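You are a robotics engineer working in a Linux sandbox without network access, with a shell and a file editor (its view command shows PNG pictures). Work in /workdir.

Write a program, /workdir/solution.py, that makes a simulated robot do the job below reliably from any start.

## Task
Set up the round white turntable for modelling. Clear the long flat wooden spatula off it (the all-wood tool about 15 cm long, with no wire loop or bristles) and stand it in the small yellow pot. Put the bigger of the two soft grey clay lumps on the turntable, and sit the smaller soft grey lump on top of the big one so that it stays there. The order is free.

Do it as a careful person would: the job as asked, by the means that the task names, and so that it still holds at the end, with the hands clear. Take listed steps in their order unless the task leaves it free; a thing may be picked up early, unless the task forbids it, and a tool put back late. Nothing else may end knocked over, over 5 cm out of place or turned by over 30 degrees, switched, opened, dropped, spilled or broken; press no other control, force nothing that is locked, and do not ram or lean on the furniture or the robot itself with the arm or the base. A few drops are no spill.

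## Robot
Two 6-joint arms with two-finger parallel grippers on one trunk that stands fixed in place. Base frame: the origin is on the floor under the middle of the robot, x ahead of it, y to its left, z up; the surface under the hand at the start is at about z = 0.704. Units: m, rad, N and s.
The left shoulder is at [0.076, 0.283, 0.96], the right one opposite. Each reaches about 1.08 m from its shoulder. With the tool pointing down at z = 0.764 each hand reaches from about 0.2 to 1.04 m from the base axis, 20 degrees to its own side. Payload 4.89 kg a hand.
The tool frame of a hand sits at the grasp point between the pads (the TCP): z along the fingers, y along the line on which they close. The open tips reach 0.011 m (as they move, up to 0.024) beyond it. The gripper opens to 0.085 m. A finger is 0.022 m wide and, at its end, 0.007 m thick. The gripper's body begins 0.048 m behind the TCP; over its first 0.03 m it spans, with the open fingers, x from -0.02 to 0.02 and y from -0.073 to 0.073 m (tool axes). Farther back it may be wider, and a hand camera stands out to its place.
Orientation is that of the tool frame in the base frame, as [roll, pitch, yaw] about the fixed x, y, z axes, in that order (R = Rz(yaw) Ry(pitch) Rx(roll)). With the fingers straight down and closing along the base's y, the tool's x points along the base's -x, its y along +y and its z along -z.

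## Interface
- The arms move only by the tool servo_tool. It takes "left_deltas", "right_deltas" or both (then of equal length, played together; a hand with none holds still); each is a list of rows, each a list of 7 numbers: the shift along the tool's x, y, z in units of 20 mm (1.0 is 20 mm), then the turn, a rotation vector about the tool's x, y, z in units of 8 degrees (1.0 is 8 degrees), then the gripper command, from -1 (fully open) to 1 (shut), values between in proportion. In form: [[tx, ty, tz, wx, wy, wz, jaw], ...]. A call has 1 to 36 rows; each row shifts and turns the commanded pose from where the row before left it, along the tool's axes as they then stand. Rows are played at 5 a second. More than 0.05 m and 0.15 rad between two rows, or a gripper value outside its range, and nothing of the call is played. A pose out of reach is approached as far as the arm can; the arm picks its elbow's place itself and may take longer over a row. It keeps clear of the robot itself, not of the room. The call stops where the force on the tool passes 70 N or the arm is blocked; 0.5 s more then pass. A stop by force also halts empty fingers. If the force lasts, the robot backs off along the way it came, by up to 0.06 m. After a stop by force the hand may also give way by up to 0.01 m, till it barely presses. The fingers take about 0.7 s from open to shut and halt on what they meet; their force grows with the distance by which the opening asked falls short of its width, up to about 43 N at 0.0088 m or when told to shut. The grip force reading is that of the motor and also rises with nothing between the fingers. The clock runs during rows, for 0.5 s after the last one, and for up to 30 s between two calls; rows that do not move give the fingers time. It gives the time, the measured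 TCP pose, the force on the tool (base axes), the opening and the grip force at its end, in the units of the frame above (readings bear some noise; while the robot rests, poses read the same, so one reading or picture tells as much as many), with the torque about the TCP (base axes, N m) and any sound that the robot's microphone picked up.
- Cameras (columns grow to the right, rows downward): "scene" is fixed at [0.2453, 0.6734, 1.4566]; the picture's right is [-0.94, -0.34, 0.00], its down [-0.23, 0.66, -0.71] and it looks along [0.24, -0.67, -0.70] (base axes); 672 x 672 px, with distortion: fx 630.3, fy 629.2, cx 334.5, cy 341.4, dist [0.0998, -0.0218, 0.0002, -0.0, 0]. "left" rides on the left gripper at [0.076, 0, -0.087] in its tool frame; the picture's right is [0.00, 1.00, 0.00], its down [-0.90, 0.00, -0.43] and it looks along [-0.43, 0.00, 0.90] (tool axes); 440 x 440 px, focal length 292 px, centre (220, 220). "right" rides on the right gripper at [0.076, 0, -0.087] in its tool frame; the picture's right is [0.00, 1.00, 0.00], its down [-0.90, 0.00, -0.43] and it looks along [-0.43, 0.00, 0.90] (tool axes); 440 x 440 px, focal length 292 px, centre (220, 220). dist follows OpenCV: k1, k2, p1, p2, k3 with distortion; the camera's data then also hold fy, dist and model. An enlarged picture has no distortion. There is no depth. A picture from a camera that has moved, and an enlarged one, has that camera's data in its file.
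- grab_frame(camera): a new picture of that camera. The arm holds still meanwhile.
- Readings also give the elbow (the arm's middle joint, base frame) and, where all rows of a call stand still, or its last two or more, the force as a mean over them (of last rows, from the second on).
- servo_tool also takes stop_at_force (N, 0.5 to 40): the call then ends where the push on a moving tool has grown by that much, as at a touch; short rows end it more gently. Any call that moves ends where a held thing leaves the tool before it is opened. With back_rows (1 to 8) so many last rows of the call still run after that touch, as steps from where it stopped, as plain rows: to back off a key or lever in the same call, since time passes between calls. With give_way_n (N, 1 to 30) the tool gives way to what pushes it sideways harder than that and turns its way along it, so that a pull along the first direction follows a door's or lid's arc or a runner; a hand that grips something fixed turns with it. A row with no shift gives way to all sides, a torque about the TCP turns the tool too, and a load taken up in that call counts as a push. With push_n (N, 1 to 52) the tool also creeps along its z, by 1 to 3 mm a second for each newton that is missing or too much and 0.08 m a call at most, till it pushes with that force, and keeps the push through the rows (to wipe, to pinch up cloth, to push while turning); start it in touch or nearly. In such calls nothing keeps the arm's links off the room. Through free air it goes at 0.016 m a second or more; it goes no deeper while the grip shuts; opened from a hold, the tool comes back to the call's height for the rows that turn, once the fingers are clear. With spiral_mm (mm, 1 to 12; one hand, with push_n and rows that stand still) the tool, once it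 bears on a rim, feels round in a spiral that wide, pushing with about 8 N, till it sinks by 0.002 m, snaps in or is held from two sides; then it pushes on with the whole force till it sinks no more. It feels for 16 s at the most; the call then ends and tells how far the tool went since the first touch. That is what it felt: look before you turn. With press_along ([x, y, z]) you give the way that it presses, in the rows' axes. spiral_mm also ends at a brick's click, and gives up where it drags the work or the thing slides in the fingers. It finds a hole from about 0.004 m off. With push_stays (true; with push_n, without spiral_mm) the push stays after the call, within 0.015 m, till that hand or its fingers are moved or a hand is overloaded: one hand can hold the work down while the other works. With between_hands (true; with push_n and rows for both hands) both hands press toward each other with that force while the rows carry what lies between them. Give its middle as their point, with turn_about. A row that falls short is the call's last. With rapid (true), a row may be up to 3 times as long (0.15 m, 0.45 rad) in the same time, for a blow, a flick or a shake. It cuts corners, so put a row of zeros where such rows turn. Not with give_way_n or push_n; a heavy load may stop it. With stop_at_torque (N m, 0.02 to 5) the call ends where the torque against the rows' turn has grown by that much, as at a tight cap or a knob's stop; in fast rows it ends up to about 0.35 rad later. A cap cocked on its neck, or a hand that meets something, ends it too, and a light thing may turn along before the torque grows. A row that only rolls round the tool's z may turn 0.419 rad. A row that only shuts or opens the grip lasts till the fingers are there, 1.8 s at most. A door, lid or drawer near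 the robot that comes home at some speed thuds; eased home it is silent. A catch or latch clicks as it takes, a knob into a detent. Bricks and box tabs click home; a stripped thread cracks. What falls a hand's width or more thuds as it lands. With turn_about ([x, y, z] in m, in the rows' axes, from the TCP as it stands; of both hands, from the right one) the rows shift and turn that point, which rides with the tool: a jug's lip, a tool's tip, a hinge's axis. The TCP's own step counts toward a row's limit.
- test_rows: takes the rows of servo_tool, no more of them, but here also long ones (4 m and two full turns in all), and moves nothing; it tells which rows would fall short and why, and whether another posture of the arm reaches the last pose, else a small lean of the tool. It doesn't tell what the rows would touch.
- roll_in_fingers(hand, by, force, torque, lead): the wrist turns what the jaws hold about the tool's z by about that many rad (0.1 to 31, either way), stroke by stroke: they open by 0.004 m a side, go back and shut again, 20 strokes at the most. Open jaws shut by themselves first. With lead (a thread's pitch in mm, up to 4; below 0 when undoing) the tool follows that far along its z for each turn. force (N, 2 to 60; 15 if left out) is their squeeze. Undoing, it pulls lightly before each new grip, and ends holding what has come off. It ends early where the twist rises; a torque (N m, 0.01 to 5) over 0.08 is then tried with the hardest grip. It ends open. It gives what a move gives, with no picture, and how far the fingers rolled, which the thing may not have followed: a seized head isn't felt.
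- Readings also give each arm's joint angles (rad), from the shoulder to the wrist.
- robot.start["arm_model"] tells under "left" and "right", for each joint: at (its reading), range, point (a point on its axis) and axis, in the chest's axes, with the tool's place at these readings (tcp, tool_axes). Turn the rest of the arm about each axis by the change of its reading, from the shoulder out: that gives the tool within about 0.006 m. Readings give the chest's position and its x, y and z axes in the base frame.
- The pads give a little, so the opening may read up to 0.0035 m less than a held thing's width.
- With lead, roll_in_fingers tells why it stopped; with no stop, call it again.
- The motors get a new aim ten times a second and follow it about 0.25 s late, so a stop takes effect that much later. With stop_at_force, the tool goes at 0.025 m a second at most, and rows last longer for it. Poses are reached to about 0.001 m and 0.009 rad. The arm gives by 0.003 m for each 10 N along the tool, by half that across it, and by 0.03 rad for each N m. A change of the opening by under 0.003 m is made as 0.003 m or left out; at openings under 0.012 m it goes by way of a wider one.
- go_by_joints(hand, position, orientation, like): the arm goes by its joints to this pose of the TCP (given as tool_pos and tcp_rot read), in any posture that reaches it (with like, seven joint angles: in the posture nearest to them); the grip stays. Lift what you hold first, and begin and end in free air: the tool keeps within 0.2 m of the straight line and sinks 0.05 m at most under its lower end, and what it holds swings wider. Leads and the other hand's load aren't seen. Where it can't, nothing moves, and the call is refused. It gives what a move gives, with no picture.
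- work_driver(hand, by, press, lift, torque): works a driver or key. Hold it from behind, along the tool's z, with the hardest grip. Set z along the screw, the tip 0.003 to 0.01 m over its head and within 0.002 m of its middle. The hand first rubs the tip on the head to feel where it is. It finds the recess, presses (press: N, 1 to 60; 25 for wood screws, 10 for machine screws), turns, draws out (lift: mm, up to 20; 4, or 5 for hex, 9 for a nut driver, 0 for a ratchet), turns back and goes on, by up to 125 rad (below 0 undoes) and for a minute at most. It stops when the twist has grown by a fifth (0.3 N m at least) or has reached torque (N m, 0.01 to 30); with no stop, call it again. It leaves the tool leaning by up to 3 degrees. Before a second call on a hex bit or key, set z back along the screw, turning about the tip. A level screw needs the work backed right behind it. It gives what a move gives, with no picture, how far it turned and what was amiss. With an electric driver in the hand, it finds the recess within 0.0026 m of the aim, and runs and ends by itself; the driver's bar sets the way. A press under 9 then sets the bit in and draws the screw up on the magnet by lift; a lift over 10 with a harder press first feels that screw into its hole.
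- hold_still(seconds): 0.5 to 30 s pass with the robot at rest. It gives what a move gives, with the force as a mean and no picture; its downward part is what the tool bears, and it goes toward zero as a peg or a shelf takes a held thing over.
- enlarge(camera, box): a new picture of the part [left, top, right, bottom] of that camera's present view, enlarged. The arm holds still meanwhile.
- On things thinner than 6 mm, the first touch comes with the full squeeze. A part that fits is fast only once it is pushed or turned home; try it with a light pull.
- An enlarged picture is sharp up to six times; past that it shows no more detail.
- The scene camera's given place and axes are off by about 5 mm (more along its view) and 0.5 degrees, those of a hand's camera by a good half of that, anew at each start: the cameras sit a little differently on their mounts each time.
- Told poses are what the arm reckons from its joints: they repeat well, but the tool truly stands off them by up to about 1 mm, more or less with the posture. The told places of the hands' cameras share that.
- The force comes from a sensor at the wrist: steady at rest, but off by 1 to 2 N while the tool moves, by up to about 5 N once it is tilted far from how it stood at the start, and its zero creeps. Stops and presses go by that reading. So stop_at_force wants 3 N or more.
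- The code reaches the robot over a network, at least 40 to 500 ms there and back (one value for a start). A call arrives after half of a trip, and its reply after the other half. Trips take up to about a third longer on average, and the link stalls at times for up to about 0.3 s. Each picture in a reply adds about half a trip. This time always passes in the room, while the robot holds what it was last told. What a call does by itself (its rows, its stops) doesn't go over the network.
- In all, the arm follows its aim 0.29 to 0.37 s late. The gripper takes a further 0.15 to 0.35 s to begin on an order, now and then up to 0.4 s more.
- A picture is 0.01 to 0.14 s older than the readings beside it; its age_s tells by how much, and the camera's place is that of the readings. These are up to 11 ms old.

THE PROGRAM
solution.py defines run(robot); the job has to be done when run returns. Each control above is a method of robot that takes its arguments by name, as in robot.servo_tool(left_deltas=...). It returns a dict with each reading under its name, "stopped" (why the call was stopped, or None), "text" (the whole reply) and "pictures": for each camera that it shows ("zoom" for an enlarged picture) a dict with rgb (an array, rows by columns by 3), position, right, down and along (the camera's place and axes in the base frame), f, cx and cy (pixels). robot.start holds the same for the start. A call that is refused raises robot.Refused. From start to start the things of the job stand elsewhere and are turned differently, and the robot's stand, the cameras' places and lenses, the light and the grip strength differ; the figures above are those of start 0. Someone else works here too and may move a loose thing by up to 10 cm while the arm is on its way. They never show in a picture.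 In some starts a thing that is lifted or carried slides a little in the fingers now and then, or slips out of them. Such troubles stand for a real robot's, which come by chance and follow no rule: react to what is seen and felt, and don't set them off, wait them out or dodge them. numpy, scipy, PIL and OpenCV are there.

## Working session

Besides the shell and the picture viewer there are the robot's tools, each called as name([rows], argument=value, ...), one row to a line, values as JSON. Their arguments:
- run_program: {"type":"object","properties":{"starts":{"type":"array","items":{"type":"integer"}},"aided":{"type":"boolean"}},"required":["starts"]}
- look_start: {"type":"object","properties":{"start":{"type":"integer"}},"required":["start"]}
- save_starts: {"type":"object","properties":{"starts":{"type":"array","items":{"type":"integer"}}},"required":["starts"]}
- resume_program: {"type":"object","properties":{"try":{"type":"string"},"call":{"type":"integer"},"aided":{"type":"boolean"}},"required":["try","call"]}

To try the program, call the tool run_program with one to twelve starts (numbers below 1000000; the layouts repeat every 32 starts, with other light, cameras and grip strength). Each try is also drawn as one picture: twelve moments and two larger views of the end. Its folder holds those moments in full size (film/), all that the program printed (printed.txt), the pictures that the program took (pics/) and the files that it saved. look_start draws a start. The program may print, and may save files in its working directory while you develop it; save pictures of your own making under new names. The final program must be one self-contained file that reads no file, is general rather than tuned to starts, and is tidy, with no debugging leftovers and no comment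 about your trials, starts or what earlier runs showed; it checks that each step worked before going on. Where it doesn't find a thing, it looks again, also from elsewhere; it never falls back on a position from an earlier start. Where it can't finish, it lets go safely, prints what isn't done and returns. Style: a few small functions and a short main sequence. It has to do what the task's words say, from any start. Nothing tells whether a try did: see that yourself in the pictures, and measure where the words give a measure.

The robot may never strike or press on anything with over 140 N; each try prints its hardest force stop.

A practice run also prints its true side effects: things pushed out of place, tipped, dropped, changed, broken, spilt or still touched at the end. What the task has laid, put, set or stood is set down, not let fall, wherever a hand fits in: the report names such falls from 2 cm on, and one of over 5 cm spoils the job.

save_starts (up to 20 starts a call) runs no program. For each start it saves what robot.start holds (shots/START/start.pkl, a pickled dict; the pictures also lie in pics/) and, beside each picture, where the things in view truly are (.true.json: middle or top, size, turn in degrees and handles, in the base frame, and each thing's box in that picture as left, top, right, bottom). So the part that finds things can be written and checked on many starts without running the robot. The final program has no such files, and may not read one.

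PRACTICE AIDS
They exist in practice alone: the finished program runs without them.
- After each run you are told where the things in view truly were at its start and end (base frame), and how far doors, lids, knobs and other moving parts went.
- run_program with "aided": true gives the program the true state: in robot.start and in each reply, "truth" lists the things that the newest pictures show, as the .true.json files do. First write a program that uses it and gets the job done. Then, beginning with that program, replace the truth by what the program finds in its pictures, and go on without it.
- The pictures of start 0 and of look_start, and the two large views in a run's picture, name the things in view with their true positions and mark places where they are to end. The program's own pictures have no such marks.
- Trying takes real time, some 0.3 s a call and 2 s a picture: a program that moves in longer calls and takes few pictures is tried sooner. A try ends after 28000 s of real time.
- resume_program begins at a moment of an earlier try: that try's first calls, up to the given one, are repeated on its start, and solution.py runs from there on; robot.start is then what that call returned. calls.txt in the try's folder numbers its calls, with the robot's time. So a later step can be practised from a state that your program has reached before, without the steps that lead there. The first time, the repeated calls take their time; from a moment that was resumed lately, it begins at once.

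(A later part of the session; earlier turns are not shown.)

```bash
cd /workdir && wc -l dev/main.py dev/wrap.py && cat dev/main.py
```

```text
  624 dev/main.py
   25 dev/wrap.py
  649 total
"""Sets up the turntable: spatula into the pot, big lump on the turntable, small lump on the big one.

The left hand does the work and its camera does the looking. A pose is [x, y, z, heading, lean, side]
in metres and degrees; with all angles zero the fingers point down and close along the base's y.
"""
import cv2
import numpy as np
from numpy.linalg import norm
from scipy import ndimage as ndi
from scipy.optimize import least_squares
from scipy.spatial.transform import Rotation

UP = np.array([0.0, 0.0, 1.0])
TABLE = 0.704                                # rough height of the work top
CLEAR = TABLE + 0.23                         # an empty hand travels at this height or above
SHOULDER = np.array([0.06, 0.42, 0.0])       # axis about which the left arm swings
OPEN = 0.085
CAMERA = np.array([0.076, 0.0, -0.087])      # tool frame
SIGHT = np.array([-0.259, 0.0, 0.966])       # tool frame: a line of sight that the fingers leave free
CORNER = np.array([0.009, 0.0, 0.0215])      # tool frame: where a leaning hand pinches the spatula
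SEARCH = [(0.45, -0.08), (0.75, 0.08), (0.6, 0.0), (0.4, 0.15), (0.4, -0.3), (0.7, 0.28)]
SPATULA, PLATE_RADIUS = 0.15, 0.133
POT_HEIGHT, POT_RADIUS, POT_FLOOR_RADIUS = 0.061, 0.034, 0.021
LUMP_AREA = {"big lump": (0.0027, 0.009), "small lump": (0.0006, 0.0024)}
LUMP_GRIP = {"big lump": 11.0, "small lump": 4.0}


class Trouble(Exception):
    """A step did not go as it should."""


# ---------------------------------------------------------------- moving

def axes(pose):
    """The tool's axes for a pose, or for its three angles."""
    return Rotation.from_euler("ZYX", pose[-3:], degrees=True).as_matrix() @ np.diag([-1.0, 1.0, -1.0])


def pose_with(tool_point, at, angles):
    """The pose that brings a point of the tool frame to a place."""
    return np.r_[at - axes(angles) @ tool_point, angles]


def shifted(pose, by):
    return pose + np.r_[by, 0.0, 0.0, 0.0]


def raised(pose, height):
    return shifted(pose, max(0.0, height - pose[2]) * UP)


def bearing(vector):
    return np.degrees(np.arctan2(vector[1], vector[0]))


def toward(heading):
    return np.array([np.cos(np.radians(heading)), np.sin(np.radians(heading)), 0.0])


def finger_length(gap):
    """How far the fingertips reach beyond the TCP at an opening."""
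    return np.sqrt(0.057 ** 2 - (gap / 2 - 0.006) ** 2) - 0.033


class Hand:
    def __init__(self, robot, side):
        self.robot, self.side, self.now = robot, side, robot.start
        self.gap = OPEN
        self.taken_at = None             # where the held thing was picked up
        self.camera_error = np.zeros(3)  # tool frame

    def read(self, name):
        return self.now[f"{self.side}_{name}"]

    @property
    def pose(self):
        turn = Rotation.from_euler("xyz", self.read("tcp_rot")) * Rotation.from_euler("y", np.pi)
        return np.r_[self.read("tool_pos"), turn.as_euler("ZYX", degrees=True)]

    def rows(self, way, pace, swing=7.5):
        rows, here = [], self.pose
        for goal in way:
            count = int(max(norm((goal - here)[:3]) / pace, norm((goal - here)[3:]) / swing)) + 1
            steps = np.linspace(here, goal, count + 1)
            for a, b in zip(steps, steps[1:]):
                turn = Rotation.from_matrix(axes(a).T @ axes(b)).as_rotvec(degrees=True)
                rows.append(np.r_[(b - a)[:3] @ axes(a) / 0.02, turn / 8, 1 - 2 * self.gap / OPEN].tolist())
            here = goal
        return rows

    def play(self, rows, **options):
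        """Plays rows; True if they ended at a touch that was asked for."""
        for first in range(0, len(rows), 36):
            self.now = self.robot.servo_tool(**{self.side + "_deltas": rows[first:first + 36]}, **options)
            why = self.now["stopped"] or ""
            if "as much as was asked" in why:
                return True
            if "left the tool" in why:
                self.taken_at = None
            if why:
                raise Trouble(why)
        return False

    def move(self, *way, pace=0.04):
        self.play(self.rows(way, pace))
        if norm((self.pose - way[-1])[:3]) > 0.008:
            raise Trouble("the hand fell short of its aim")

    def travel(self, pose):
        self.move(raised(self.pose, CLEAR), raised(pose, CLEAR), pose)

    def lower(self, depth, force, pace=0.003):
        """Goes down gently; True if it met something on the way."""
        return self.play(self.rows([shifted(self.pose, -depth * UP)], pace), stop_at_force=force)

    def grip(self, gap):
        self.gap = float(np.clip(gap, 0.0, OPEN))
        self.play([[0.0] * 6 + [1 - 2 * self.gap / OPEN]])

    def carry(self, *way, pace=0.025):
        """Moves with a thing in the fingers, and makes sure that it is still there."""
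        self.move(*way, pace=pace)
        if self.read("gripper_force") < 2.0:
            self.grip(max(self.gap - 0.004, 0.004))
        if self.read("gripper_force") < 1.2:
            self.taken_at = None
            raise Trouble("the fingers are empty")

    def release(self, gap):
        self.grip(gap)
        self.taken_at = None

    def reachable(self, ways):
        """The first of these ways that the arm can follow with a little reach to spare."""
        for way in ways:
            farther = [shifted(pose, 0.008 * toward(bearing(pose[:3] - SHOULDER))) for pose in way]
            reply = self.robot.test_rows(**{self.side + "_deltas": self.rows(farther, 0.2, 30)})
            if "every row is in reach" in reply["text"]:
                return way
        raise Trouble("a place is out of reach")

    def look(self):
        """A picture, with the gripper's grey as its white reference and the gripper masked out."""
        view = dict(self.robot.grab_frame(camera=self.side)["pictures"][self.side])
        view["position"] = view["position"] + axes(self.pose) @ self.camera_error
        return prepared(view, self.gap if self.taken_at is None else 0.0)

    def scan(self, point, distance, leans=(15, 0, -12, -25), heading=None, count=3):
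        """Pictures of a point: two from the sides for depth, then one from the middle."""
        heading = bearing(point - SHOULDER) if heading is None else heading
        places = [(-0.1, 0.17, 0.0), (-0.1, -0.17, 0.0), (0.0, 0.0, 0.0)][-count:]
        way = self.reachable([pose_with(CAMERA + distance * (SIGHT + place), point, (heading, lean, 0))
                              for place in places] for lean in leans)
        views = []
        for pose in way:
            if self.taken_at is not None:
                self.carry(raised(self.pose, pose[2]), pose)
            else:
                (self.move if views else self.travel)(pose)
            views.append(self.look())
        return views


# ---------------------------------------------------------------- seeing

def prepared(view, gap):
    rgb = cv2.GaussianBlur(view["rgb"].astype(np.float32), (0, 0), 0.8) + 4
    grey = np.concatenate([rgb[385:435, 5:45], rgb[385:435, 395:435]]).mean((0, 1))
    red, green, blue = np.moveaxis(np.log(rgb / grey), 2, 0)
    row, column = np.indices(red.shape)
    free = (row < (250 if gap else 215)) | ((abs(column - 220) < 1200 * gap) & (row < 410))
    return dict(view, light=rgb.mean(2), warmth=red - blue, redness=red - green, free=free.astype(np.float32))


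def project(view, points):
    offset = points - view["position"]
    flat = np.stack([offset @ view["right"], offset @ view["down"]], -1) / (offset @ view["along"])[..., None]
    return flat * view["f"] + [view["cx"] - 0.5, view["cy"] - 0.5]


def rays(view, pixels):
    flat = (pixels - [view["cx"] - 0.5, view["cy"] - 0.5]) / view["f"]
    return view["along"] + flat @ np.array([view["right"], view["down"]])


def grid(centre, half):
    """Millimetre cells on a level plane around a point."""
    steps = np.arange(-half, half, 0.001)
    return centre + np.stack(np.meshgrid(steps, steps, [0.0], indexing="ij"), -1)[:, :, 0]


def sample(view, cells, *images):
    pixels = project(view, cells).astype(np.float32)
    return [cv2.remap(image, pixels, None, cv2.INTER_LINEAR) for image in images]


def disc(width):
    return cv2.getStructuringElement(cv2.MORPH_ELLIPSE, (width, width))


def regions(mask, width):
    """The filled parts of a mask that are at least so many cells wide."""
    solid = cv2.morphologyEx(ndi.binary_fill_holes(mask).astype(np.uint8), cv2.MORPH_OPEN, disc(width))
    labels, count = ndi.label(solid)
    return [labels == label for label in range(1, count + 1)]


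def around(region, width):
    return (cv2.dilate(region.astype(np.uint8), disc(2 * width + 1)) > 0) & ~region


def mismatch(views, cells, rises):
    """How badly the views' textures agree at each cell, for each height over it; 1 where unseen."""
    textures = []
    for view in views:
        detail = np.log(view["light"]) - cv2.GaussianBlur(np.log(view["light"]), (0, 0), 4)
        textures.append(detail / np.sqrt(cv2.GaussianBlur(detail ** 2, (0, 0), 4) + 1e-4))
    costs = []
    for rise in rises:
        seen, free = np.stack([sample(v, cells + rise * UP, t, v["free"]) for v, t in zip(views, textures)], 1)
        spread, power = (cv2.GaussianBlur(a, (0, 0), 3) for a in (seen.var(0), (seen ** 2).mean(0)))
        costs.append(np.where(free.min(0) > 0.99, spread / (power + 1e-3), 1.0))
    return np.array(costs)


def level(views, cells, where):
    """The height of a flat surface."""
    rises = np.arange(TABLE - 0.03, TABLE + 0.11, 0.001) - cells[0, 0, 2]
    costs = mismatch(views, cells, rises)[:, where]
    return cells[0, 0, 2] + rises[np.nanargmin(np.where(costs == 1.0, 0.6, costs).mean(1))]


def relief(views, plate):
    """The cells of the turntable, and how high things stand on each; NaN where that isn't seen."""
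    cells, rises = grid(plate, PLATE_RADIUS), np.arange(-0.004, 0.08, 0.001)
    costs = mismatch(views, cells, rises)
    heights = cv2.medianBlur(rises[costs.argmin(0)].astype(np.float32), 5)
    return cells, np.where((costs.min(0) < 0.3) & (norm(cells - plate, axis=2) < PLATE_RADIUS), heights, np.nan)


def top_view(view, centre):
    """Cells around a point, their light, warmth and redness, and which of them show the dark work top."""
    cells = grid(centre, min(0.33, 0.7 * norm(centre - view["position"])))
    light, warmth, redness, free = sample(view, cells, *(view[k] for k in ("light", "warmth", "redness", "free")))
    free = free > 0.99
    dark = free & (light < 2 * np.percentile(light[free], 30)) & (abs(warmth + 0.1) < 0.2) & (abs(redness) < 0.15)
    return cells, np.where(free, light, 0), np.where(free, warmth, -1), redness, dark


def widest_circle(region, cells):
    depth = ndi.distance_transform_edt(np.pad(region, 1))[1:-1, 1:-1]
    return cells[depth > 0.9 * depth.max()].mean(0), depth.max() * 0.001


def find_plate(views, near):
    """The middle of the turntable's top: a wide bright disc."""
    cells, light, _, redness, _ = top_view(views[-1], near)
    bright = ndi.binary_fill_holes((light > 0.55 * np.percentile(light, 97)) & (redness > -0.1))
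    centre, radius = widest_circle(bright, cells)
    if 0.6 < radius / PLATE_RADIUS < 1.3:
        cells = grid(centre, 0.08)
        return {"at": np.r_[centre[:2], level(views, cells, norm(cells - centre, axis=2) < 0.08)]}


def find_pot(views, near):
    """The foot of the pot: a strongly yellow ring of the right size over the dark top."""
    cells, light, warmth, redness, dark = top_view(views[-1], np.r_[near[:2], TABLE + POT_HEIGHT])
    for region in regions(around(warmth > 0.85, 2) | (warmth > 0.85), 15):
        hull = cv2.convexHull(np.argwhere(region & (warmth > 0.85))[:, ::-1].astype(np.int32))
        filled = cv2.fillConvexPoly(np.zeros(region.shape, np.uint8), hull, 1) > 0
        centre, radius = widest_circle(filled, cells)
        if abs(radius - POT_RADIUS) < 0.007 and dark[around(filled, 15)].mean() > 0.35 and redness[region].mean() > 0.1:
            return {"at": np.r_[centre[:2], TABLE]}


def find_lump(views, near, name):
    """A lump on the dark top or the green board: its outline's cells and those of its neighbours."""
    cells, light, warmth, redness, dark = top_view(views[-1], np.r_[near[:2], TABLE + 0.012])
    if not dark.any():
        return None
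    stands_out = np.log((light + 1) / np.median(light[dark])) + 2 * (warmth - np.median(warmth[dark])) > 0.8
    things = stands_out & (redness > -0.1) & (light > 0)
    ground, found = dark | (redness < -0.1), []
    for region in regions(things & ~around(warmth > 0.7, 3) & (warmth < 0.7), 13):
        rim, (least, most) = around(region, 12), LUMP_AREA[name]
        long, wide = sorted(cv2.minAreaRect(np.argwhere(region).astype(np.float32))[1])[::-1]
        if (least < region.sum() * 1e-6 < most and long < 2.6 * wide and (light[around(region, 3)] > 0).all()
                and 0.08 < np.median(warmth[region]) < 0.42 and ground[rim].mean() > 0.55):
            found.append((norm(cells[region].mean(0) - near) - 0.3 * dark[rim].mean(), region, rim))
    if found:
        _, region, rim = min(found, key=lambda entry: entry[0])
        others = ndi.binary_opening(things & ~region, iterations=3)
        at = np.r_[cells[region].mean(0)[:2], TABLE]
        if len(views) > 1:
            close = grid(at, 0.07)
            at[2] = level(views, close, norm(close - at, axis=2) > 0.7 * np.sqrt(region.sum()) * 0.001)
        return {"at": at, "cells": cells[region], "others": cells[others]}


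def find_on_plate(views, plate, name, before=None):
    """A lump on the turntable, which has its colour: by its height, over what stood there before."""
    cells, heights = relief(views, plate)
    base = np.zeros(heights.shape) if before is None else np.nan_to_num(before)
    for region in regions(heights - base > 0.01, 13):
        if LUMP_AREA[name][0] * 0.7 < region.sum() * 1e-6 < LUMP_AREA[name][1]:
            others = ndi.binary_opening((heights > 0.01) & ~region, iterations=3)
            return {"at": cells[region].mean(0) + np.median(base[region]) * UP, "cells": cells[region],
                    "others": cells[others], "heights": heights, "region": region}


def bars(view):
    """The two end pixels and the width of each long straight wood-coloured patch."""
    plain = (view["free"] > 0) & (view["light"] > 60) & ~ndi.binary_dilation(view["warmth"] > 0.9, iterations=3)
    found = []
    for least in np.arange(0.2, 0.5, 0.025):
        labels, _ = ndi.label(ndi.binary_opening(plain & (view["warmth"] > least)))
        for label in np.flatnonzero(np.bincount(labels.ravel())[1:] > 200) + 1:
            pixels = np.argwhere(labels == label)[:, ::-1]
            middle = pixels.mean(0)
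            along, across = np.linalg.eigh(np.cov(pixels.T))[1].T[::-1]
            spread, span = (pixels - middle) @ along, np.ptp((pixels - middle) @ across)
            width = len(pixels) / np.ptp(spread)
            if 4.5 < np.ptp(spread) / width < 18 and span < 1.6 * width:
                found.append((middle + np.outer([spread.min(), spread.max()], along), width))
    return found


def nearest_bar(candidates, ends, by_shape=False):
    """Of these bars the one whose ends are most like those given, and by how many pixels it differs."""
    pairs = [pair for bar, _ in candidates for pair in (bar, bar[::-1])] or [np.full((2, 2), 1e4)]
    misses = [norm((pair - ends).T @ [1, -1]) + 0.05 * norm(pair - ends) if by_shape else abs(pair - ends).max()
              for pair in pairs]
    return pairs[np.argmin(misses)], min(misses)


def find_spatula(views, near):
    """The spatula's two ends, from where the planes through it cross; only its upper part if it stands."""
    *sides, main = [(view, bars(view)) for view in views]
    found = []
    for pixels, width in main[1]:
        origin, sights = main[0]["position"], rays(main[0], pixels)
        matches = [(view, nearest_bar(candidates, pixels, by_shape=True)[0]) for view, candidates in sides]
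        normals = np.array([np.cross(*rays(view, match)) for view, match in matches])
        offsets = [normal @ (view["position"] - origin) for normal, (view, _) in zip(normals, matches)]
        depths = sights @ normals.T @ offsets / (((sights @ normals.T) ** 2).sum(1) + 1e-12)
        ends = origin + depths[:, None] * sights
        length, rise = norm(ends[1] - ends[0]), np.ptp(ends[:, 2])
        whole = abs(length - SPATULA) < 0.014 or (rise > 0.6 * length and 0.06 < length < 0.16)
        if (whole and 0.008 < width * depths.mean() / main[0]["f"] < 0.018 and ends[:, 2].min() > TABLE - 0.02
                and ends[:, 2].min() < TABLE + 0.12 and all(abs(project(v, ends) - m).max() < 12 for v, m in matches)):
            found.append(ends if (ends[1] - ends[0]) @ (found[0][1] - found[0][0] if found else UP) > 0 else ends[::-1])
    if found:
        best = min(found, key=lambda ends: norm(ends.mean(0) - near))
        ends = np.median([ends for ends in found if abs(ends - best).max() < 0.02], axis=0)
        return {"at": ends.mean(0), "ends": ends}


def spatula_in_hand(hand, view, slant, tip_length):
    """The held spatula's pitch in the tool frame and its far end there, from the rows that it spans."""
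    pose, strip = hand.pose, np.s_[:, 200:241]
    pinch = project(view, pose[:3] + axes(pose) @ CORNER).round().astype(int)
    own = np.percentile(view["warmth"][strip][pinch[1] - 30:pinch[1]], 75)
    wood = (view["warmth"][strip] > 0.7 * own) & (view["warmth"][strip] < own + 0.4)
    labels, _ = ndi.label(ndi.binary_opening(wood, iterations=2))
    rows = np.flatnonzero((labels == np.bincount(labels.ravel(), labels.ravel() > 0).argmax()).any(1))[[0, -1]]

    def ends(angle, length):
        return CORNER + np.outer([length - SPATULA, length], [-np.cos(np.radians(angle)), 0, np.sin(np.radians(angle))])

    def misfit(guess):
        seen = project(view, pose[:3] + ends(*guess) @ axes(pose).T)[:, 1]
        return np.r_[seen - rows, 0.2 * (guess[0] - slant), 200 * (guess[1] - tip_length)]

    fit = least_squares(misfit, [slant, tip_length], x_scale=[1, 0.001])
    print("in hand", rows, fit.x.round(3), fit.fun.round(1), round(float(own), 2))  # DEV
    if own < 0.25 or abs(fit.fun[:2]).max() > 6 or not 5 < fit.x[0] < 75 or not 0.075 < fit.x[1] < 0.14:
        raise Trouble("the spatula has shifted too far in the fingers")
    return fit.x[0], ends(*fit.x)[1]


def search(hand, known, name, finder, count=1):
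    """Looks where a thing was last seen in this run, then all over the bench."""
    spots = [np.r_[spot, TABLE + 0.04] for spot in SEARCH]
    for spot in ([known[name]] if name in known else []) + spots:
        thing = finder(hand.scan(spot, 0.43, count=count), spot)
        print("search", name, spot.round(3), thing and thing["at"].round(4))  # DEV
        if thing:
            known[name] = thing["at"]
            return thing
    raise Trouble(f"the {name} was not found")


# ---------------------------------------------------------------- the steps

def get_bearings(hand, known):
    """Finds the things, and the camera's mounting error from opposite views straight down on a lump."""
    def big_lump(views, near):
        return find_lump(views, near, "big lump")

    at = search(hand, known, "big lump", big_lump)["at"]
    seen = []
    for heading in (60, -120):
        lump = big_lump(hand.scan(at, 0.31, leans=(15,), heading=heading, count=1), at)
        seen.append(lump["at"] if lump else np.full(3, np.inf))
    print("calibration", seen)  # DEV
    if not norm(seen[0] - seen[1]) < 0.025:
        raise Trouble("the two views of the big lump differ")
    hand.camera_error += (seen[0] - seen[1]) / 2 @ axes(hand.pose)
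    search(hand, known, "pot", find_pot)
    known.setdefault("turntable", np.r_[SEARCH[1], TABLE + 0.07])
    search(hand, known, "turntable", find_plate, count=3)
    known["spatula"] = search(hand, known, "turntable", find_plate, count=3)["at"]


def spatula_stands(hand, known):
    pot = known["pot"]
    views = hand.scan(pot + 0.08 * UP, 0.36, leans=(-25, -35), heading=-80)
    spatula = find_spatula(views, pot + 0.1 * UP)
    print("stands?", spatula and spatula["ends"].round(3).tolist())  # DEV
    if not spatula:
        return False
    low, high = sorted(spatula["ends"], key=lambda end: end[2])
    return high[2] > TABLE + 0.1 and norm((low - pot)[:2]) < POT_RADIUS + 0.025


def take_spatula(hand, known, slant, tip_length):
    """Pinches the spatula with the hand leaning along it, so that it can be tipped upright."""
    spatula = search(hand, known, "spatula", find_spatula, count=3)
    back, tip = sorted(spatula["ends"], key=lambda end: norm((end - SHOULDER)[:2]) - 3 * end[2])
    along = (tip - back) / norm(tip - back)
    pinch = spatula["at"] + (SPATULA / 2 - tip_length) * along
    side = np.sign(np.cross(along, pinch - SHOULDER)[2])
    grips = [pose_with(CORNER, pinch, (bearing(along), -np.degrees(np.arcsin(along[2])) - slant, side * lean))
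             for lean in (0, 5, 9)]
    hover, grip = hand.reachable([shifted(grip, -0.07 * axes(grip)[:, 2]), grip] for grip in grips)
    print("spatula", spatula["ends"].round(4).tolist(), grip.round(3))  # DEV
    hand.gap = 0.045
    hand.travel(hover)
    view = hand.look()
    if nearest_bar(bars(view), project(view, spatula["ends"]))[1] > 20:
        raise Trouble("the spatula is no longer where it was")
    hand.gap = 0.028
    hand.move(shifted(grip, 0.014 * UP), pace=0.02)
    if hand.lower(0.022, 4):
        hand.move(shifted(hand.pose, 0.0007 * UP))
    hand.grip(0.004)
    if not 0.007 < hand.read("opening") < 0.02:
        raise Trouble("the fingers missed the spatula")
    hand.taken_at = hand.pose
    hand.carry(shifted(hand.pose, 0.03 * UP), pace=0.01)


def stand_spatula(hand, known):
    """Stands the spatula against the pot's wall, where it leans least and its foot stays put."""
    slant, tip_length, heading, lean = 25.0, 0.095, 80.0, 8.0
    take_spatula(hand, known, slant, tip_length)
    away, pot = -toward(heading), None
    for aside in (0.075, -0.075, 0.15):
        spot = known["pot"] + aside * toward(heading + 90)
        watch = pose_with(CAMERA + 0.26 * SIGHT, spot, (heading, 15, 0))
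        hand.carry(raised(hand.pose, TABLE + 0.16), np.r_[watch[:5] * [1, 1, 1, 1, 0] + [0, 0, 0, 0, -slant], 0], watch)
        view = hand.look()
        if pot := find_pot([view], spot):
            break
    if not pot:
        raise Trouble("the pot was not found")
    known["pot"] = pot["at"]
    held, tip = spatula_in_hand(hand, view, slant, tip_length)
    above = pose_with(tip, pot["at"] + (POT_HEIGHT + 0.015) * UP, (heading, 90 - lean - held, 0))
    hand.carry(raised(np.r_[hand.pose[:3], above[3:]], above[2] + 0.02), shifted(above, 0.02 * UP), above)
    view = hand.look()
    mouth = pot["at"] + POT_HEIGHT * UP + np.outer([-0.6, 0.6], POT_RADIUS * away)
    print("pot", pot["at"].round(4), sample(view, mouth[None], view["warmth"])[0])  # DEV
    if sample(view, mouth[None, :1], view["warmth"])[0].min() < 0.85:
        raise Trouble("the pot is no longer where it was")
    spatula_in_hand(hand, view, slant, tip_length)
    if hand.lower(POT_HEIGHT - 0.01, 3, pace=0.005) or not hand.lower(0.04, 3, pace=0.002):
        raise Trouble("the spatula did not reach the pot's floor")
    hand.carry(shifted(hand.pose, POT_FLOOR_RADIUS * away + 0.001 * UP), pace=0.004)
    hand.grip(0.02)
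    hand.release(0.045)
    hand.move(shifted(hand.pose, -0.08 * axes(hand.pose)[:, 2]), pace=0.02)
    hand.gap, known["spatula"] = OPEN, pot["at"]
    if not spatula_stands(hand, known):
        raise Trouble("the spatula is not standing in the pot")


def lump_grip(lump, pot):
    """Where to take a lump, and its width there: across its narrow way, clear of its neighbours."""
    options = []
    for heading in range(-150, 91, 3):
        ahead, across = toward(heading), toward(heading + 90)
        offsets, others = lump["cells"] - lump["at"], lump["others"] - lump["at"]
        span = offsets[abs(offsets @ ahead) < 0.013] @ across
        crowd = ((abs(others @ ahead) < 0.025) & (abs(others @ across) < np.ptp(span) / 2 + 0.035)).sum()
        camera_room = norm((lump["at"] - 0.08 * ahead - pot)[:2])
        cost = (np.ptp(span) + np.ptp(offsets @ across) + 2e-4 * crowd + max(0.0, 0.09 - camera_room)
                + 10 * max(0.0, np.ptp(span) - 0.081) + 2e-5 * abs(heading + 30))
        options.append((cost, heading, np.ptp(span), lump["at"] + (span.max() + span.min()) / 2 * across))
    return min(options, key=lambda option: option[0])[1:]


def take_lump(hand, known, name, lump):
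    """Takes a lump low down, squeezing step by step until the clay bears the grip that it needs."""
    heading, width, at = lump_grip(lump, known["pot"])
    print("take", name, heading, round(width, 4), at.round(4))  # DEV
    hand.gap = min(OPEN, width + 0.025)
    hand.travel(np.r_[at + (0.05 + finger_length(hand.gap)) * UP, heading, 0, 0])
    if "heights" not in lump:
        again = find_lump([hand.look()], at, name)
        print("again", again and (again["at"] - lump["at"]).round(4))  # DEV
        if not again or norm((again["at"] - lump["at"])[:2]) > 0.012:
            raise Trouble(f"the {name} is no longer where it was")
    hand.lower(0.053, 4, pace=0.004)
    floor = hand.pose[2] - finger_length(hand.gap)
    if floor > at[2] + 0.008:
        raise Trouble(f"a finger came down on the {name}")
    gap = width - 0.005
    while hand.read("gripper_force") < LUMP_GRIP[name] and gap > 0.55 * width:
        gap -= 0.004
        hand.move(np.r_[at[:2], floor + 0.0015 + finger_length(gap), heading, 0, 0])
        hand.grip(gap)
    hand.taken_at = hand.pose
    hand.carry(shifted(hand.pose, 0.015 * UP), pace=0.004)


def set_down(hand, at, heading, press):
    """Brings the held lump over a place and lowers it until it bears."""
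    above = np.r_[at + (0.018 + finger_length(hand.gap)) * UP, heading, 0, 0]
    hand.carry(raised(hand.pose, above[2]), raised(above, hand.pose[2]), above)
    if not hand.lower(0.03, press, pace=0.002):
        raise Trouble("the lump met nothing to sit on")
    hand.release(hand.gap + 0.03)
    hand.move(shifted(hand.pose, 0.06 * UP), pace=0.015)
    hand.gap = OPEN


def locate_lump(hand, known, name):
    """A close look at a lump, be it on the turntable or off it."""
    before = known.get("relief") if name == "small lump" else None

    def finder(views, near):
        return find_lump(views, near, name) or (len(views) > 1 and find_on_plate(views, known["turntable"], name, before))

    for attempt in range(2):
        at = known.get(name)
        if at is not None:
            lump = finder(hand.scan(at, 0.31 if at[2] < TABLE + 0.05 else 0.23), at)
            print("locate", name, lump and lump["at"].round(4))  # DEV
            if lump:
                known[name] = lump["at"]
                if norm((lump["at"] - at)[:2]) < 0.025:
                    return lump
                continue
        search(hand, known, name, finder, count=3 if at is not None else 1)
    raise Trouble(f"the {name} was not found")


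def place_big_lump(hand, known):
    for _ in range(2):
        lump = locate_lump(hand, known, "big lump")
        if "heights" in lump and norm((lump["at"] - known["turntable"])[:2]) < 0.06:
            known["relief"] = lump["heights"]
            return
        take_lump(hand, known, "big lump", lump)
        set_down(hand, known["turntable"], hand.pose[3], 4)
        known["big lump"] = known["turntable"]
    raise Trouble("the big lump is not on the turntable")


def seat_on(lump):
    """The broad crown of a lump."""
    heights = np.nan_to_num(lump["heights"])
    seen = np.isfinite(lump["heights"]).astype(float)
    smooth = ndi.gaussian_filter(heights, 7) / (ndi.gaussian_filter(seen, 7) + 0.02)
    best = smooth[lump["region"]].argmax()
    return lump["cells"][best] + ndi.median_filter(heights, 7)[lump["region"]][best] * UP


def place_small_lump(hand, known):
    for _ in range(2):
        lump = locate_lump(hand, known, "small lump")
        if lump["at"][2] > known["turntable"][2] + 0.018:
            return
        take_lump(hand, known, "small lump", lump)
        views = hand.scan(known["big lump"] + 0.03 * UP, 0.17, leans=(0, -10))
        big = find_on_plate(views, known["turntable"], "big lump")
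        if not big:
            raise Trouble("the big lump is no longer where it was")
        seat = seat_on(big)
        print("seat", seat.round(4), big["at"].round(4))  # DEV
        known["relief"] = np.where(np.isnan(big["heights"]), known["relief"], big["heights"])
        set_down(hand, seat, hand.pose[3], 5)
        known["small lump"] = seat
    raise Trouble("the small lump is not on the big one")


def let_go(hand):
    """Puts back what the hand holds, opens it and lifts it clear."""
    if hand.taken_at is not None:
        above = shifted(hand.taken_at, 0.04 * UP)
        height = max(above[2], hand.pose[2] + 0.03, TABLE + 0.17)
        hand.move(raised(hand.pose, height), raised(above, height), above, pace=0.025)
        hand.lower(0.045, 4)
    hand.release(hand.gap + 0.02)
    hand.move(raised(hand.pose, CLEAR))
    hand.gap = OPEN


def run(robot):
    idle, hand, known = Hand(robot, "right"), Hand(robot, "left"), {}
    idle.move(raised(idle.pose, TABLE + 0.38), np.array([0.4, -0.62, TABLE + 0.42, 0, 0, 0]))
    for step in (get_bearings, stand_spatula, place_big_lump, place_small_lump):
        for attempt in range(2):
            try:
                step(hand, known)
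                break
            except Trouble as trouble:
                print(f"{step.__name__}: {trouble}")
                let_go(hand)
        else:
            print("not done:", step.__name__)
            if step is get_bearings:
                return
```

```bash
cd /workdir && cat dev/wrap.py dev/off.py dev/util.py dev/mont.py; ls runs; nproc
```

```text
# ---- dev wrapper
class _Spy:
    NAMES = ("clay lump", "spatula", "yellow pinch")
    def __init__(self, robot):
        self._r, self.start, self.Refused, self._seen, self._n = robot, robot.start, robot.Refused, {}, 0
    def __getattr__(self, name):
        def call(**kw):
            r = getattr(self._r, name)(**kw); self._n += 1
            if name == "servo_tool" and "left_deltas" in kw:
                print(f"    #{self._n} t{r['clock']} {r['left_tool_pos']} o{r['left_opening']} g{r['left_gripper_force']} F{r['left_ft_force']}", (r["stopped"] or "")[:75])
            if name == "test_rows" and "every row" not in r["text"]:
                print(f"    #{self._n} test", r["text"][:110])
            for t in r.get("truth") or []:
                if any(n in t["name"] for n in self.NAMES):
                    key = np.r_[t["centre"], t.get("tilt", 0) * 0.001]
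                    if t["name"] not in self._seen or abs(self._seen[t["name"]] - key).max() > 0.0015:
                        self._seen[t["name"]] = key
                        print(f"    #{self._n} TRUE", t["name"], t["centre"], *(f"{k}={t[k]}" for k in ("top_z", "yaw", "tilt") if k in t))
            return r
        return call
_run = run
def run(robot):
    _run(_Spy(robot))
import sys; sys.path.insert(0,'/workdir/dev')
from util import pic
import main as M, numpy as np, cv2, time
from main import *
def V(run,n,gap=0.085):
    import glob
    d=glob.glob(f'/workdir/runs/{run}*')[0]
    return prepared(pic(f'{d}/pics/{int(n):03d}_left'),gap)
import json, cv2, numpy as np
def pic(path):
    d=json.load(open(path+'.json')); d={k:(np.array(v) if isinstance(v,list) else v) for k,v in d.items()}
    d['rgb']=cv2.imread(path+'.png')[:,:,::-1].copy(); return d
def proj(c,P):
    q=np.asarray(P,float)-c['position']; z=q@c['along']
    return np.stack([c['cx']+c['f']*(q@c['right'])/z, c['cy']+c['f']*(q@c['down'])/z],-1)
def ray(c,uv):
    uv=np.asarray(uv,float)
    return c['along']+((uv[...,0:1]-c['cx'])*c['right']+(uv[...,1:2]-c['cy'])*c['down'])/c['f']
def onz(c,uv,z):
    r=ray(c,uv); return c['position']+r*((z-c['position'][2])/r[...,2:3])
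import sys, cv2, numpy as np, os
# usage: mont.py out cols size files...
out, cols, size = sys.argv[1], int(sys.argv[2]), int(sys.argv[3])
ims=[]
for f in sys.argv[4:]:
    im=cv2.imread(f); s=size/max(im.shape[:2]); im=cv2.resize(im,None,fx=s,fy=s,interpolation=cv2.INTER_AREA if s<1 else cv2.INTER_CUBIC)
    c=np.zeros((size,size,3),np.uint8); c[:min(size,im.shape[0]),:min(size,im.shape[1])]=im[:size,:size]
    parts=f.split('/'); lab=(parts[1] if len(parts)>2 else '')+' '+os.path.basename(f)[:-4]
    cv2.putText(c,lab,(4,14),0,0.45,(0,255,255),1); ims.append(c)
while len(ims)%cols: ims.append(np.zeros_like(ims[0]))
cv2.imwrite(out,np.vstack([np.hstack(ims[i:i+cols]) for i in range(0,len(ims),cols)]))
002_start1
004_start0
005_start0
006_start0
007_start0
008_start0
009_start0
010_start0
011_start18
011_start3
011_start8
2
```

```bash
cd /workdir && for s in 3; do grep -v "^    #[0-9]* t[0-9]" runs/011_start$s/printed.txt | cut -c1-190; ls runs/011_start$s/pics | grep png | tr '\n' ' '; done; grep -n grab runs/011_start3/calls.txt | cut -c1-60 | tr '\n' ';'
```

```text
    #1 TRUE wooden modelling spatula [0.847, 0.036, 0.783] yaw=-23.0 tilt=0
    #1 TRUE big clay lump [0.494, -0.053, 0.715] top_z=0.736
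    #1 TRUE small clay lump [0.525, -0.171, 0.714] top_z=0.73
    #3 TRUE yellow pinch pot [0.495, -0.29, 0.734] yaw=-90.0 tilt=0
search big lump [ 0.45  -0.08   0.744] [ 0.4882 -0.049   0.704 ]
calibration [array([ 0.4938265 , -0.04697903,  0.704     ]), array([ 0.48754295, -0.04591147,  0.704     ])]
search pot [ 0.45  -0.08   0.744] [ 0.4917 -0.2857  0.704 ]
    #14 test left hand would fall short: row 2, 3, 4 (row 2: joint 3 at its end (1 is at the shoulder); short by 0.065 m an
search turntable [0.75  0.08  0.774] [0.8283 0.0462 0.78  ]
    #22 test left hand would fall short: row 1, 2, 3 (row 1: joint 3 at its end (1 is at the shoulder); short by 0.087 m an
search turntable [0.828 0.046 0.78 ] [0.8271 0.0473 0.779 ]
    #30 test left hand would fall short: row 1, 2, 3 (row 1: joint 3 at its end (1 is at the shoulder); short by 0.082 m an
search spatula [0.827 0.047 0.779] [0.8498 0.0364 0.781 ]
spatula [[0.9186, 0.0082, 0.7799], [0.781, 0.0645, 0.7821]] [  0.831   0.044   0.805 -22.269 -24.125  -0.   ]
    #41 TRUE wooden modelling spatula [0.852, 0.095, 0.783] yaw=-36.0 tilt=0
stand_spatula: the fingers missed the spatula
    #47 test left hand would fall short: row 2, 3, 4 (row 2: joint 3 at its end (1 is at the shoulder); short by 0.093 m an
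    #48 test left hand would fall short: row 3 (row 3: joint 3 at its end (1 is at the shoulder); short by 0.043 m and 0.0 
search spatula [0.85  0.036 0.781] [0.8561 0.0952 0.781 ]
spatula [[0.7956, 0.1373, 0.7806], [0.9165, 0.0532, 0.7815]] [  0.839   0.107   0.804 -34.82  -25.345   0.   ]
    #62 TRUE wooden modelling spatula [0.854, 0.096, 0.783] yaw=-37.0 tilt=1
    #63 TRUE wooden modelling spatula [0.853, 0.096, 0.813] yaw=-37.0 tilt=1
    #64 TRUE wooden modelling spatula [0.427, -0.226, 0.832] yaw=79.0 tilt=42
    #66 TRUE wooden modelling spatula [0.573, -0.232, 0.835] yaw=79.0 tilt=3
    #68 TRUE wooden modelling spatula [0.352, -0.211, 0.831] yaw=79.0 tilt=42
stand_spatula: the pot was not found
    #70 TRUE wooden modelling spatula [0.85, 0.099, 0.82] yaw=-36.0 tilt=3
    #71 TRUE wooden modelling spatula [0.851, 0.099, 0.783] yaw=-36.0 tilt=1
not done: stand_spatula
locate big lump [ 0.4909 -0.0463  0.702 ]
take big lump -45 0.0771 [ 0.4906 -0.0466  0.702 ]
again [-0.0001 -0.0008  0.002 ]
    #86 TRUE big clay lump [0.496, -0.052, 0.715] top_z=0.736
    #89 TRUE big clay lump [0.498, -0.051, 0.716] top_z=0.737
    #91 TRUE big clay lump [0.499, -0.052, 0.718] top_z=0.739
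    #95 TRUE big clay lump [0.5, -0.051, 0.72] top_z=0.742
    #100 TRUE big clay lump [0.5, -0.051, 0.735] top_z=0.757
    #101 TRUE big clay lump [0.838, 0.043, 0.812] top_z=0.835
    #102 TRUE big clay lump [0.839, 0.043, 0.798] top_z=0.82
    #103 TRUE wooden modelling spatula [0.849, 0.1, 0.783] yaw=-35.0 tilt=0
    #103 TRUE big clay lump [0.841, 0.05, 0.796] top_z=0.819
    #104 TRUE wooden modelling spatula [0.849, 0.103, 0.783] yaw=-27.0 tilt=1
    #104 TRUE big clay lump [0.861, 0.07, 0.799] top_z=0.822
    #105 test left hand would fall short: row 1, 2, 3 (row 1: joint 3 at its end (1 is at the shoulder); short by 0.034 m an
    #107 TRUE wooden modelling spatula [0.852, 0.109, 0.783] yaw=-21.0 tilt=0
    #107 TRUE big clay lump [0.863, 0.071, 0.797] top_z=0.82
    #109 TRUE wooden modelling spatula [0.853, 0.113, 0.783] yaw=-18.0 tilt=1
locate big lump [0.8633 0.0807 0.779 ]
    #113 test left hand would fall short: row 1, 2, 3 (row 1: joint 3 at its end (1 is at the shoulder); short by 0.029 m an
locate big lump [0.8621 0.08   0.779 ]
search small lump [ 0.45  -0.08   0.744] [ 0.5232 -0.1687  0.704 ]
locate small lump [ 0.525  -0.1698  0.703 ]
take small lump -45 0.0396 [ 0.5249 -0.17    0.703 ]
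again None
place_small_lump: the small lump is no longer where it was
locate small lump [ 0.525  -0.1698  0.703 ]
take small lump -45 0.0396 [ 0.5248 -0.17    0.703 ]
again None
place_small_lump: the small lump is no longer where it was
not done: place_small_lump
000_left.png 000_right.png 000_scene.png 005_left.png 009_left.png 013_left.png 016_left.png 021_left.png 023_left.png 026_left.png 031_left.png 033_left.png 035_left.png 040_left.png 042_left.png 045_left.png 048_left.png 062_left.png 064_left.png 066_left.png 070_left.png 079_left.png 081_left.png 084_left.png 094_left.png 096_left.png 098_left.png 101_left.png 132_left.png 134_left.png 136_left.png 140_left.png 143_left.png 145_left.png 148_left.png 152_left.png 154_left.png 156_left.png 158_left.png 164_left.png 166_left.png 168_left.png 170_left.png 4:4 7.1 s grab_frame;7:7 12.2 s grab_frame;10:10 19.1 s grab_frame;13:13 23.1 s grab_frame;17:17 26.9 s grab_frame;19:19 29.0 s grab_frame;21:21 31.0 s grab_frame;25:25 34.4 s grab_frame;27:27 36.5 s grab_frame;29:29 38.4 s grab_frame;33:33 41.9 s grab_frame;35:35 44.0 s grab_frame;37:37 46.0 s grab_frame;40:40 50.1 s grab_frame;51:51 65.0 s grab_frame;53:53 67.2 s grab_frame;55:55 69.1 s grab_frame;58:58 73.1 s grab_frame;65:65 89.7 s grab_frame;67:67 92.5 s grab_frame;69:69 97.1 s grab_frame;76:76 115.9 s grab_frame;78:78 117.9 s grab_frame;80:80 119.7 s grab_frame;82:82 123.2 s grab_frame;108:108 165.1 s grab_frame;110:110 166.9 s grab_frame;112:112 168.6 s grab_frame;116:116 172.0 s grab_frame;118:118 173.8 s grab_frame;120:120 175.6 s grab_frame;123:123 180.8 s grab_frame;126:126 183.9 s grab_frame;128:128 185.8 s grab_frame;130:130 187.5 s grab_frame;132:132 191.0 s grab_frame;137:137 197.3 s grab_frame;139:139 199.2 s grab_frame;141:141 201.0 s grab_frame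;143:143 204.6 s grab_frame;
```

```bash
cd /workdir && R=runs/011_start3/pics; python3 dev/mont.py dev/v.png 3 440 $R/079_left.png $R/081_left.png $R/084_left.png $R/158_left.png $R/170_left.png $R/048_left.png; sed -n 60,112p runs/011_start3/calls.txt | cut -c1-110; grep "#6[2-9] t\|#10[0-9] t" runs/011_start3/printed.txt | cut -c1-150
```

```text
60 77.0 s servo_tool
61 78.2 s servo_tool
62 80.6 s servo_tool
63 82.4 s servo_tool
64 89.5 s servo_tool
65 89.7 s grab_frame
66 92.2 s servo_tool
67 92.5 s grab_frame
68 96.8 s servo_tool
69 97.1 s grab_frame
70 103.8 s servo_tool
71 107.8 s servo_tool
72 109.3 s servo_tool
73 111.0 s servo_tool
74 111.3 s test_rows
75 115.7 s servo_tool
76 115.9 s grab_frame
77 117.6 s servo_tool
78 117.9 s grab_frame
79 119.4 s servo_tool
80 119.7 s grab_frame
81 123.0 s servo_tool
82 123.2 s grab_frame
83 127.2 s servo_tool
84 128.3 s servo_tool
85 129.9 s servo_tool
86 131.0 s servo_tool
87 132.6 s servo_tool
88 133.8 s servo_tool
89 135.3 s servo_tool
90 136.5 s servo_tool
91 137.9 s servo_tool
92 139.0 s servo_tool
93 140.3 s servo_tool
94 141.5 s servo_tool
95 143.0 s servo_tool
96 144.1 s servo_tool
97 145.5 s servo_tool
98 146.6 s servo_tool
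99 148.8 s servo_tool
100 150.6 s servo_tool
101 155.6 s servo_tool
102 158.6 s servo_tool
103 160.2 s servo_tool
104 162.1 s servo_tool
105 162.4 s test_rows
106 162.7 s test_rows
107 164.8 s servo_tool
108 165.1 s grab_frame
109 166.6 s servo_tool
110 166.9 s grab_frame
111 168.3 s servo_tool
112 168.6 s grab_frame
    #62 t80.6 [0.8387, 0.107, 0.8071] o0.0133 g33.9 F[-0.3, -0.3, 1.6] 
    #63 t82.4 [0.8386, 0.1071, 0.837] o0.0133 g34.0 F[-0.1, 0.0, 0.8] 
    #64 t89.5 [0.4277, -0.223, 0.8623] o0.0133 g34.4 F[0.1, -0.5, 0.2] 
    #66 t92.2 [0.5698, -0.2485, 0.8608] o0.0133 g34.4 F[-0.3, 0.9, 0.7] 
    #68 t96.8 [0.3522, -0.2085, 0.8611] o0.0133 g34.1 F[0.5, -0.7, 0.0] 
    #100 t150.6 [0.4896, -0.0466, 0.7416] o0.0428 g9.6 F[0.2, 0.5, -1.7] 
    #101 t155.6 [0.8273, 0.0469, 0.8191] o0.0428 g9.1 F[-0.2, 0.2, -1.3] 
    #102 t158.6 [0.8282, 0.0468, 0.8047] o0.0428 g9.5 F[0.1, 0.2, -0.7] stopped in row 11 (left hand): the force on the tool changed by as much as 
    #103 t160.2 [0.8282, 0.0468, 0.8046] o0.0698 g0.1 F[-0.1, 0.1, 0.2] 
    #104 t162.1 [0.8278, 0.0466, 0.8643] o0.0698 g0.0 F[0.3, 0.2, -0.2] 
    #105 test left hand would fall short: row 1, 2, 3 (row 1: joint 3 at its end (1 is at the shoulder); short by 0.034 m an
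    #107 t164.8 [0.8048, 0.015, 0.9142] o0.085 g0.2 F[0.3, 0.5, -0.1] 
    #109 t166.6 [0.8386, 0.0858, 0.9141] o0.085 g0.1 F[0.1, 0.8, 0.1] 
```

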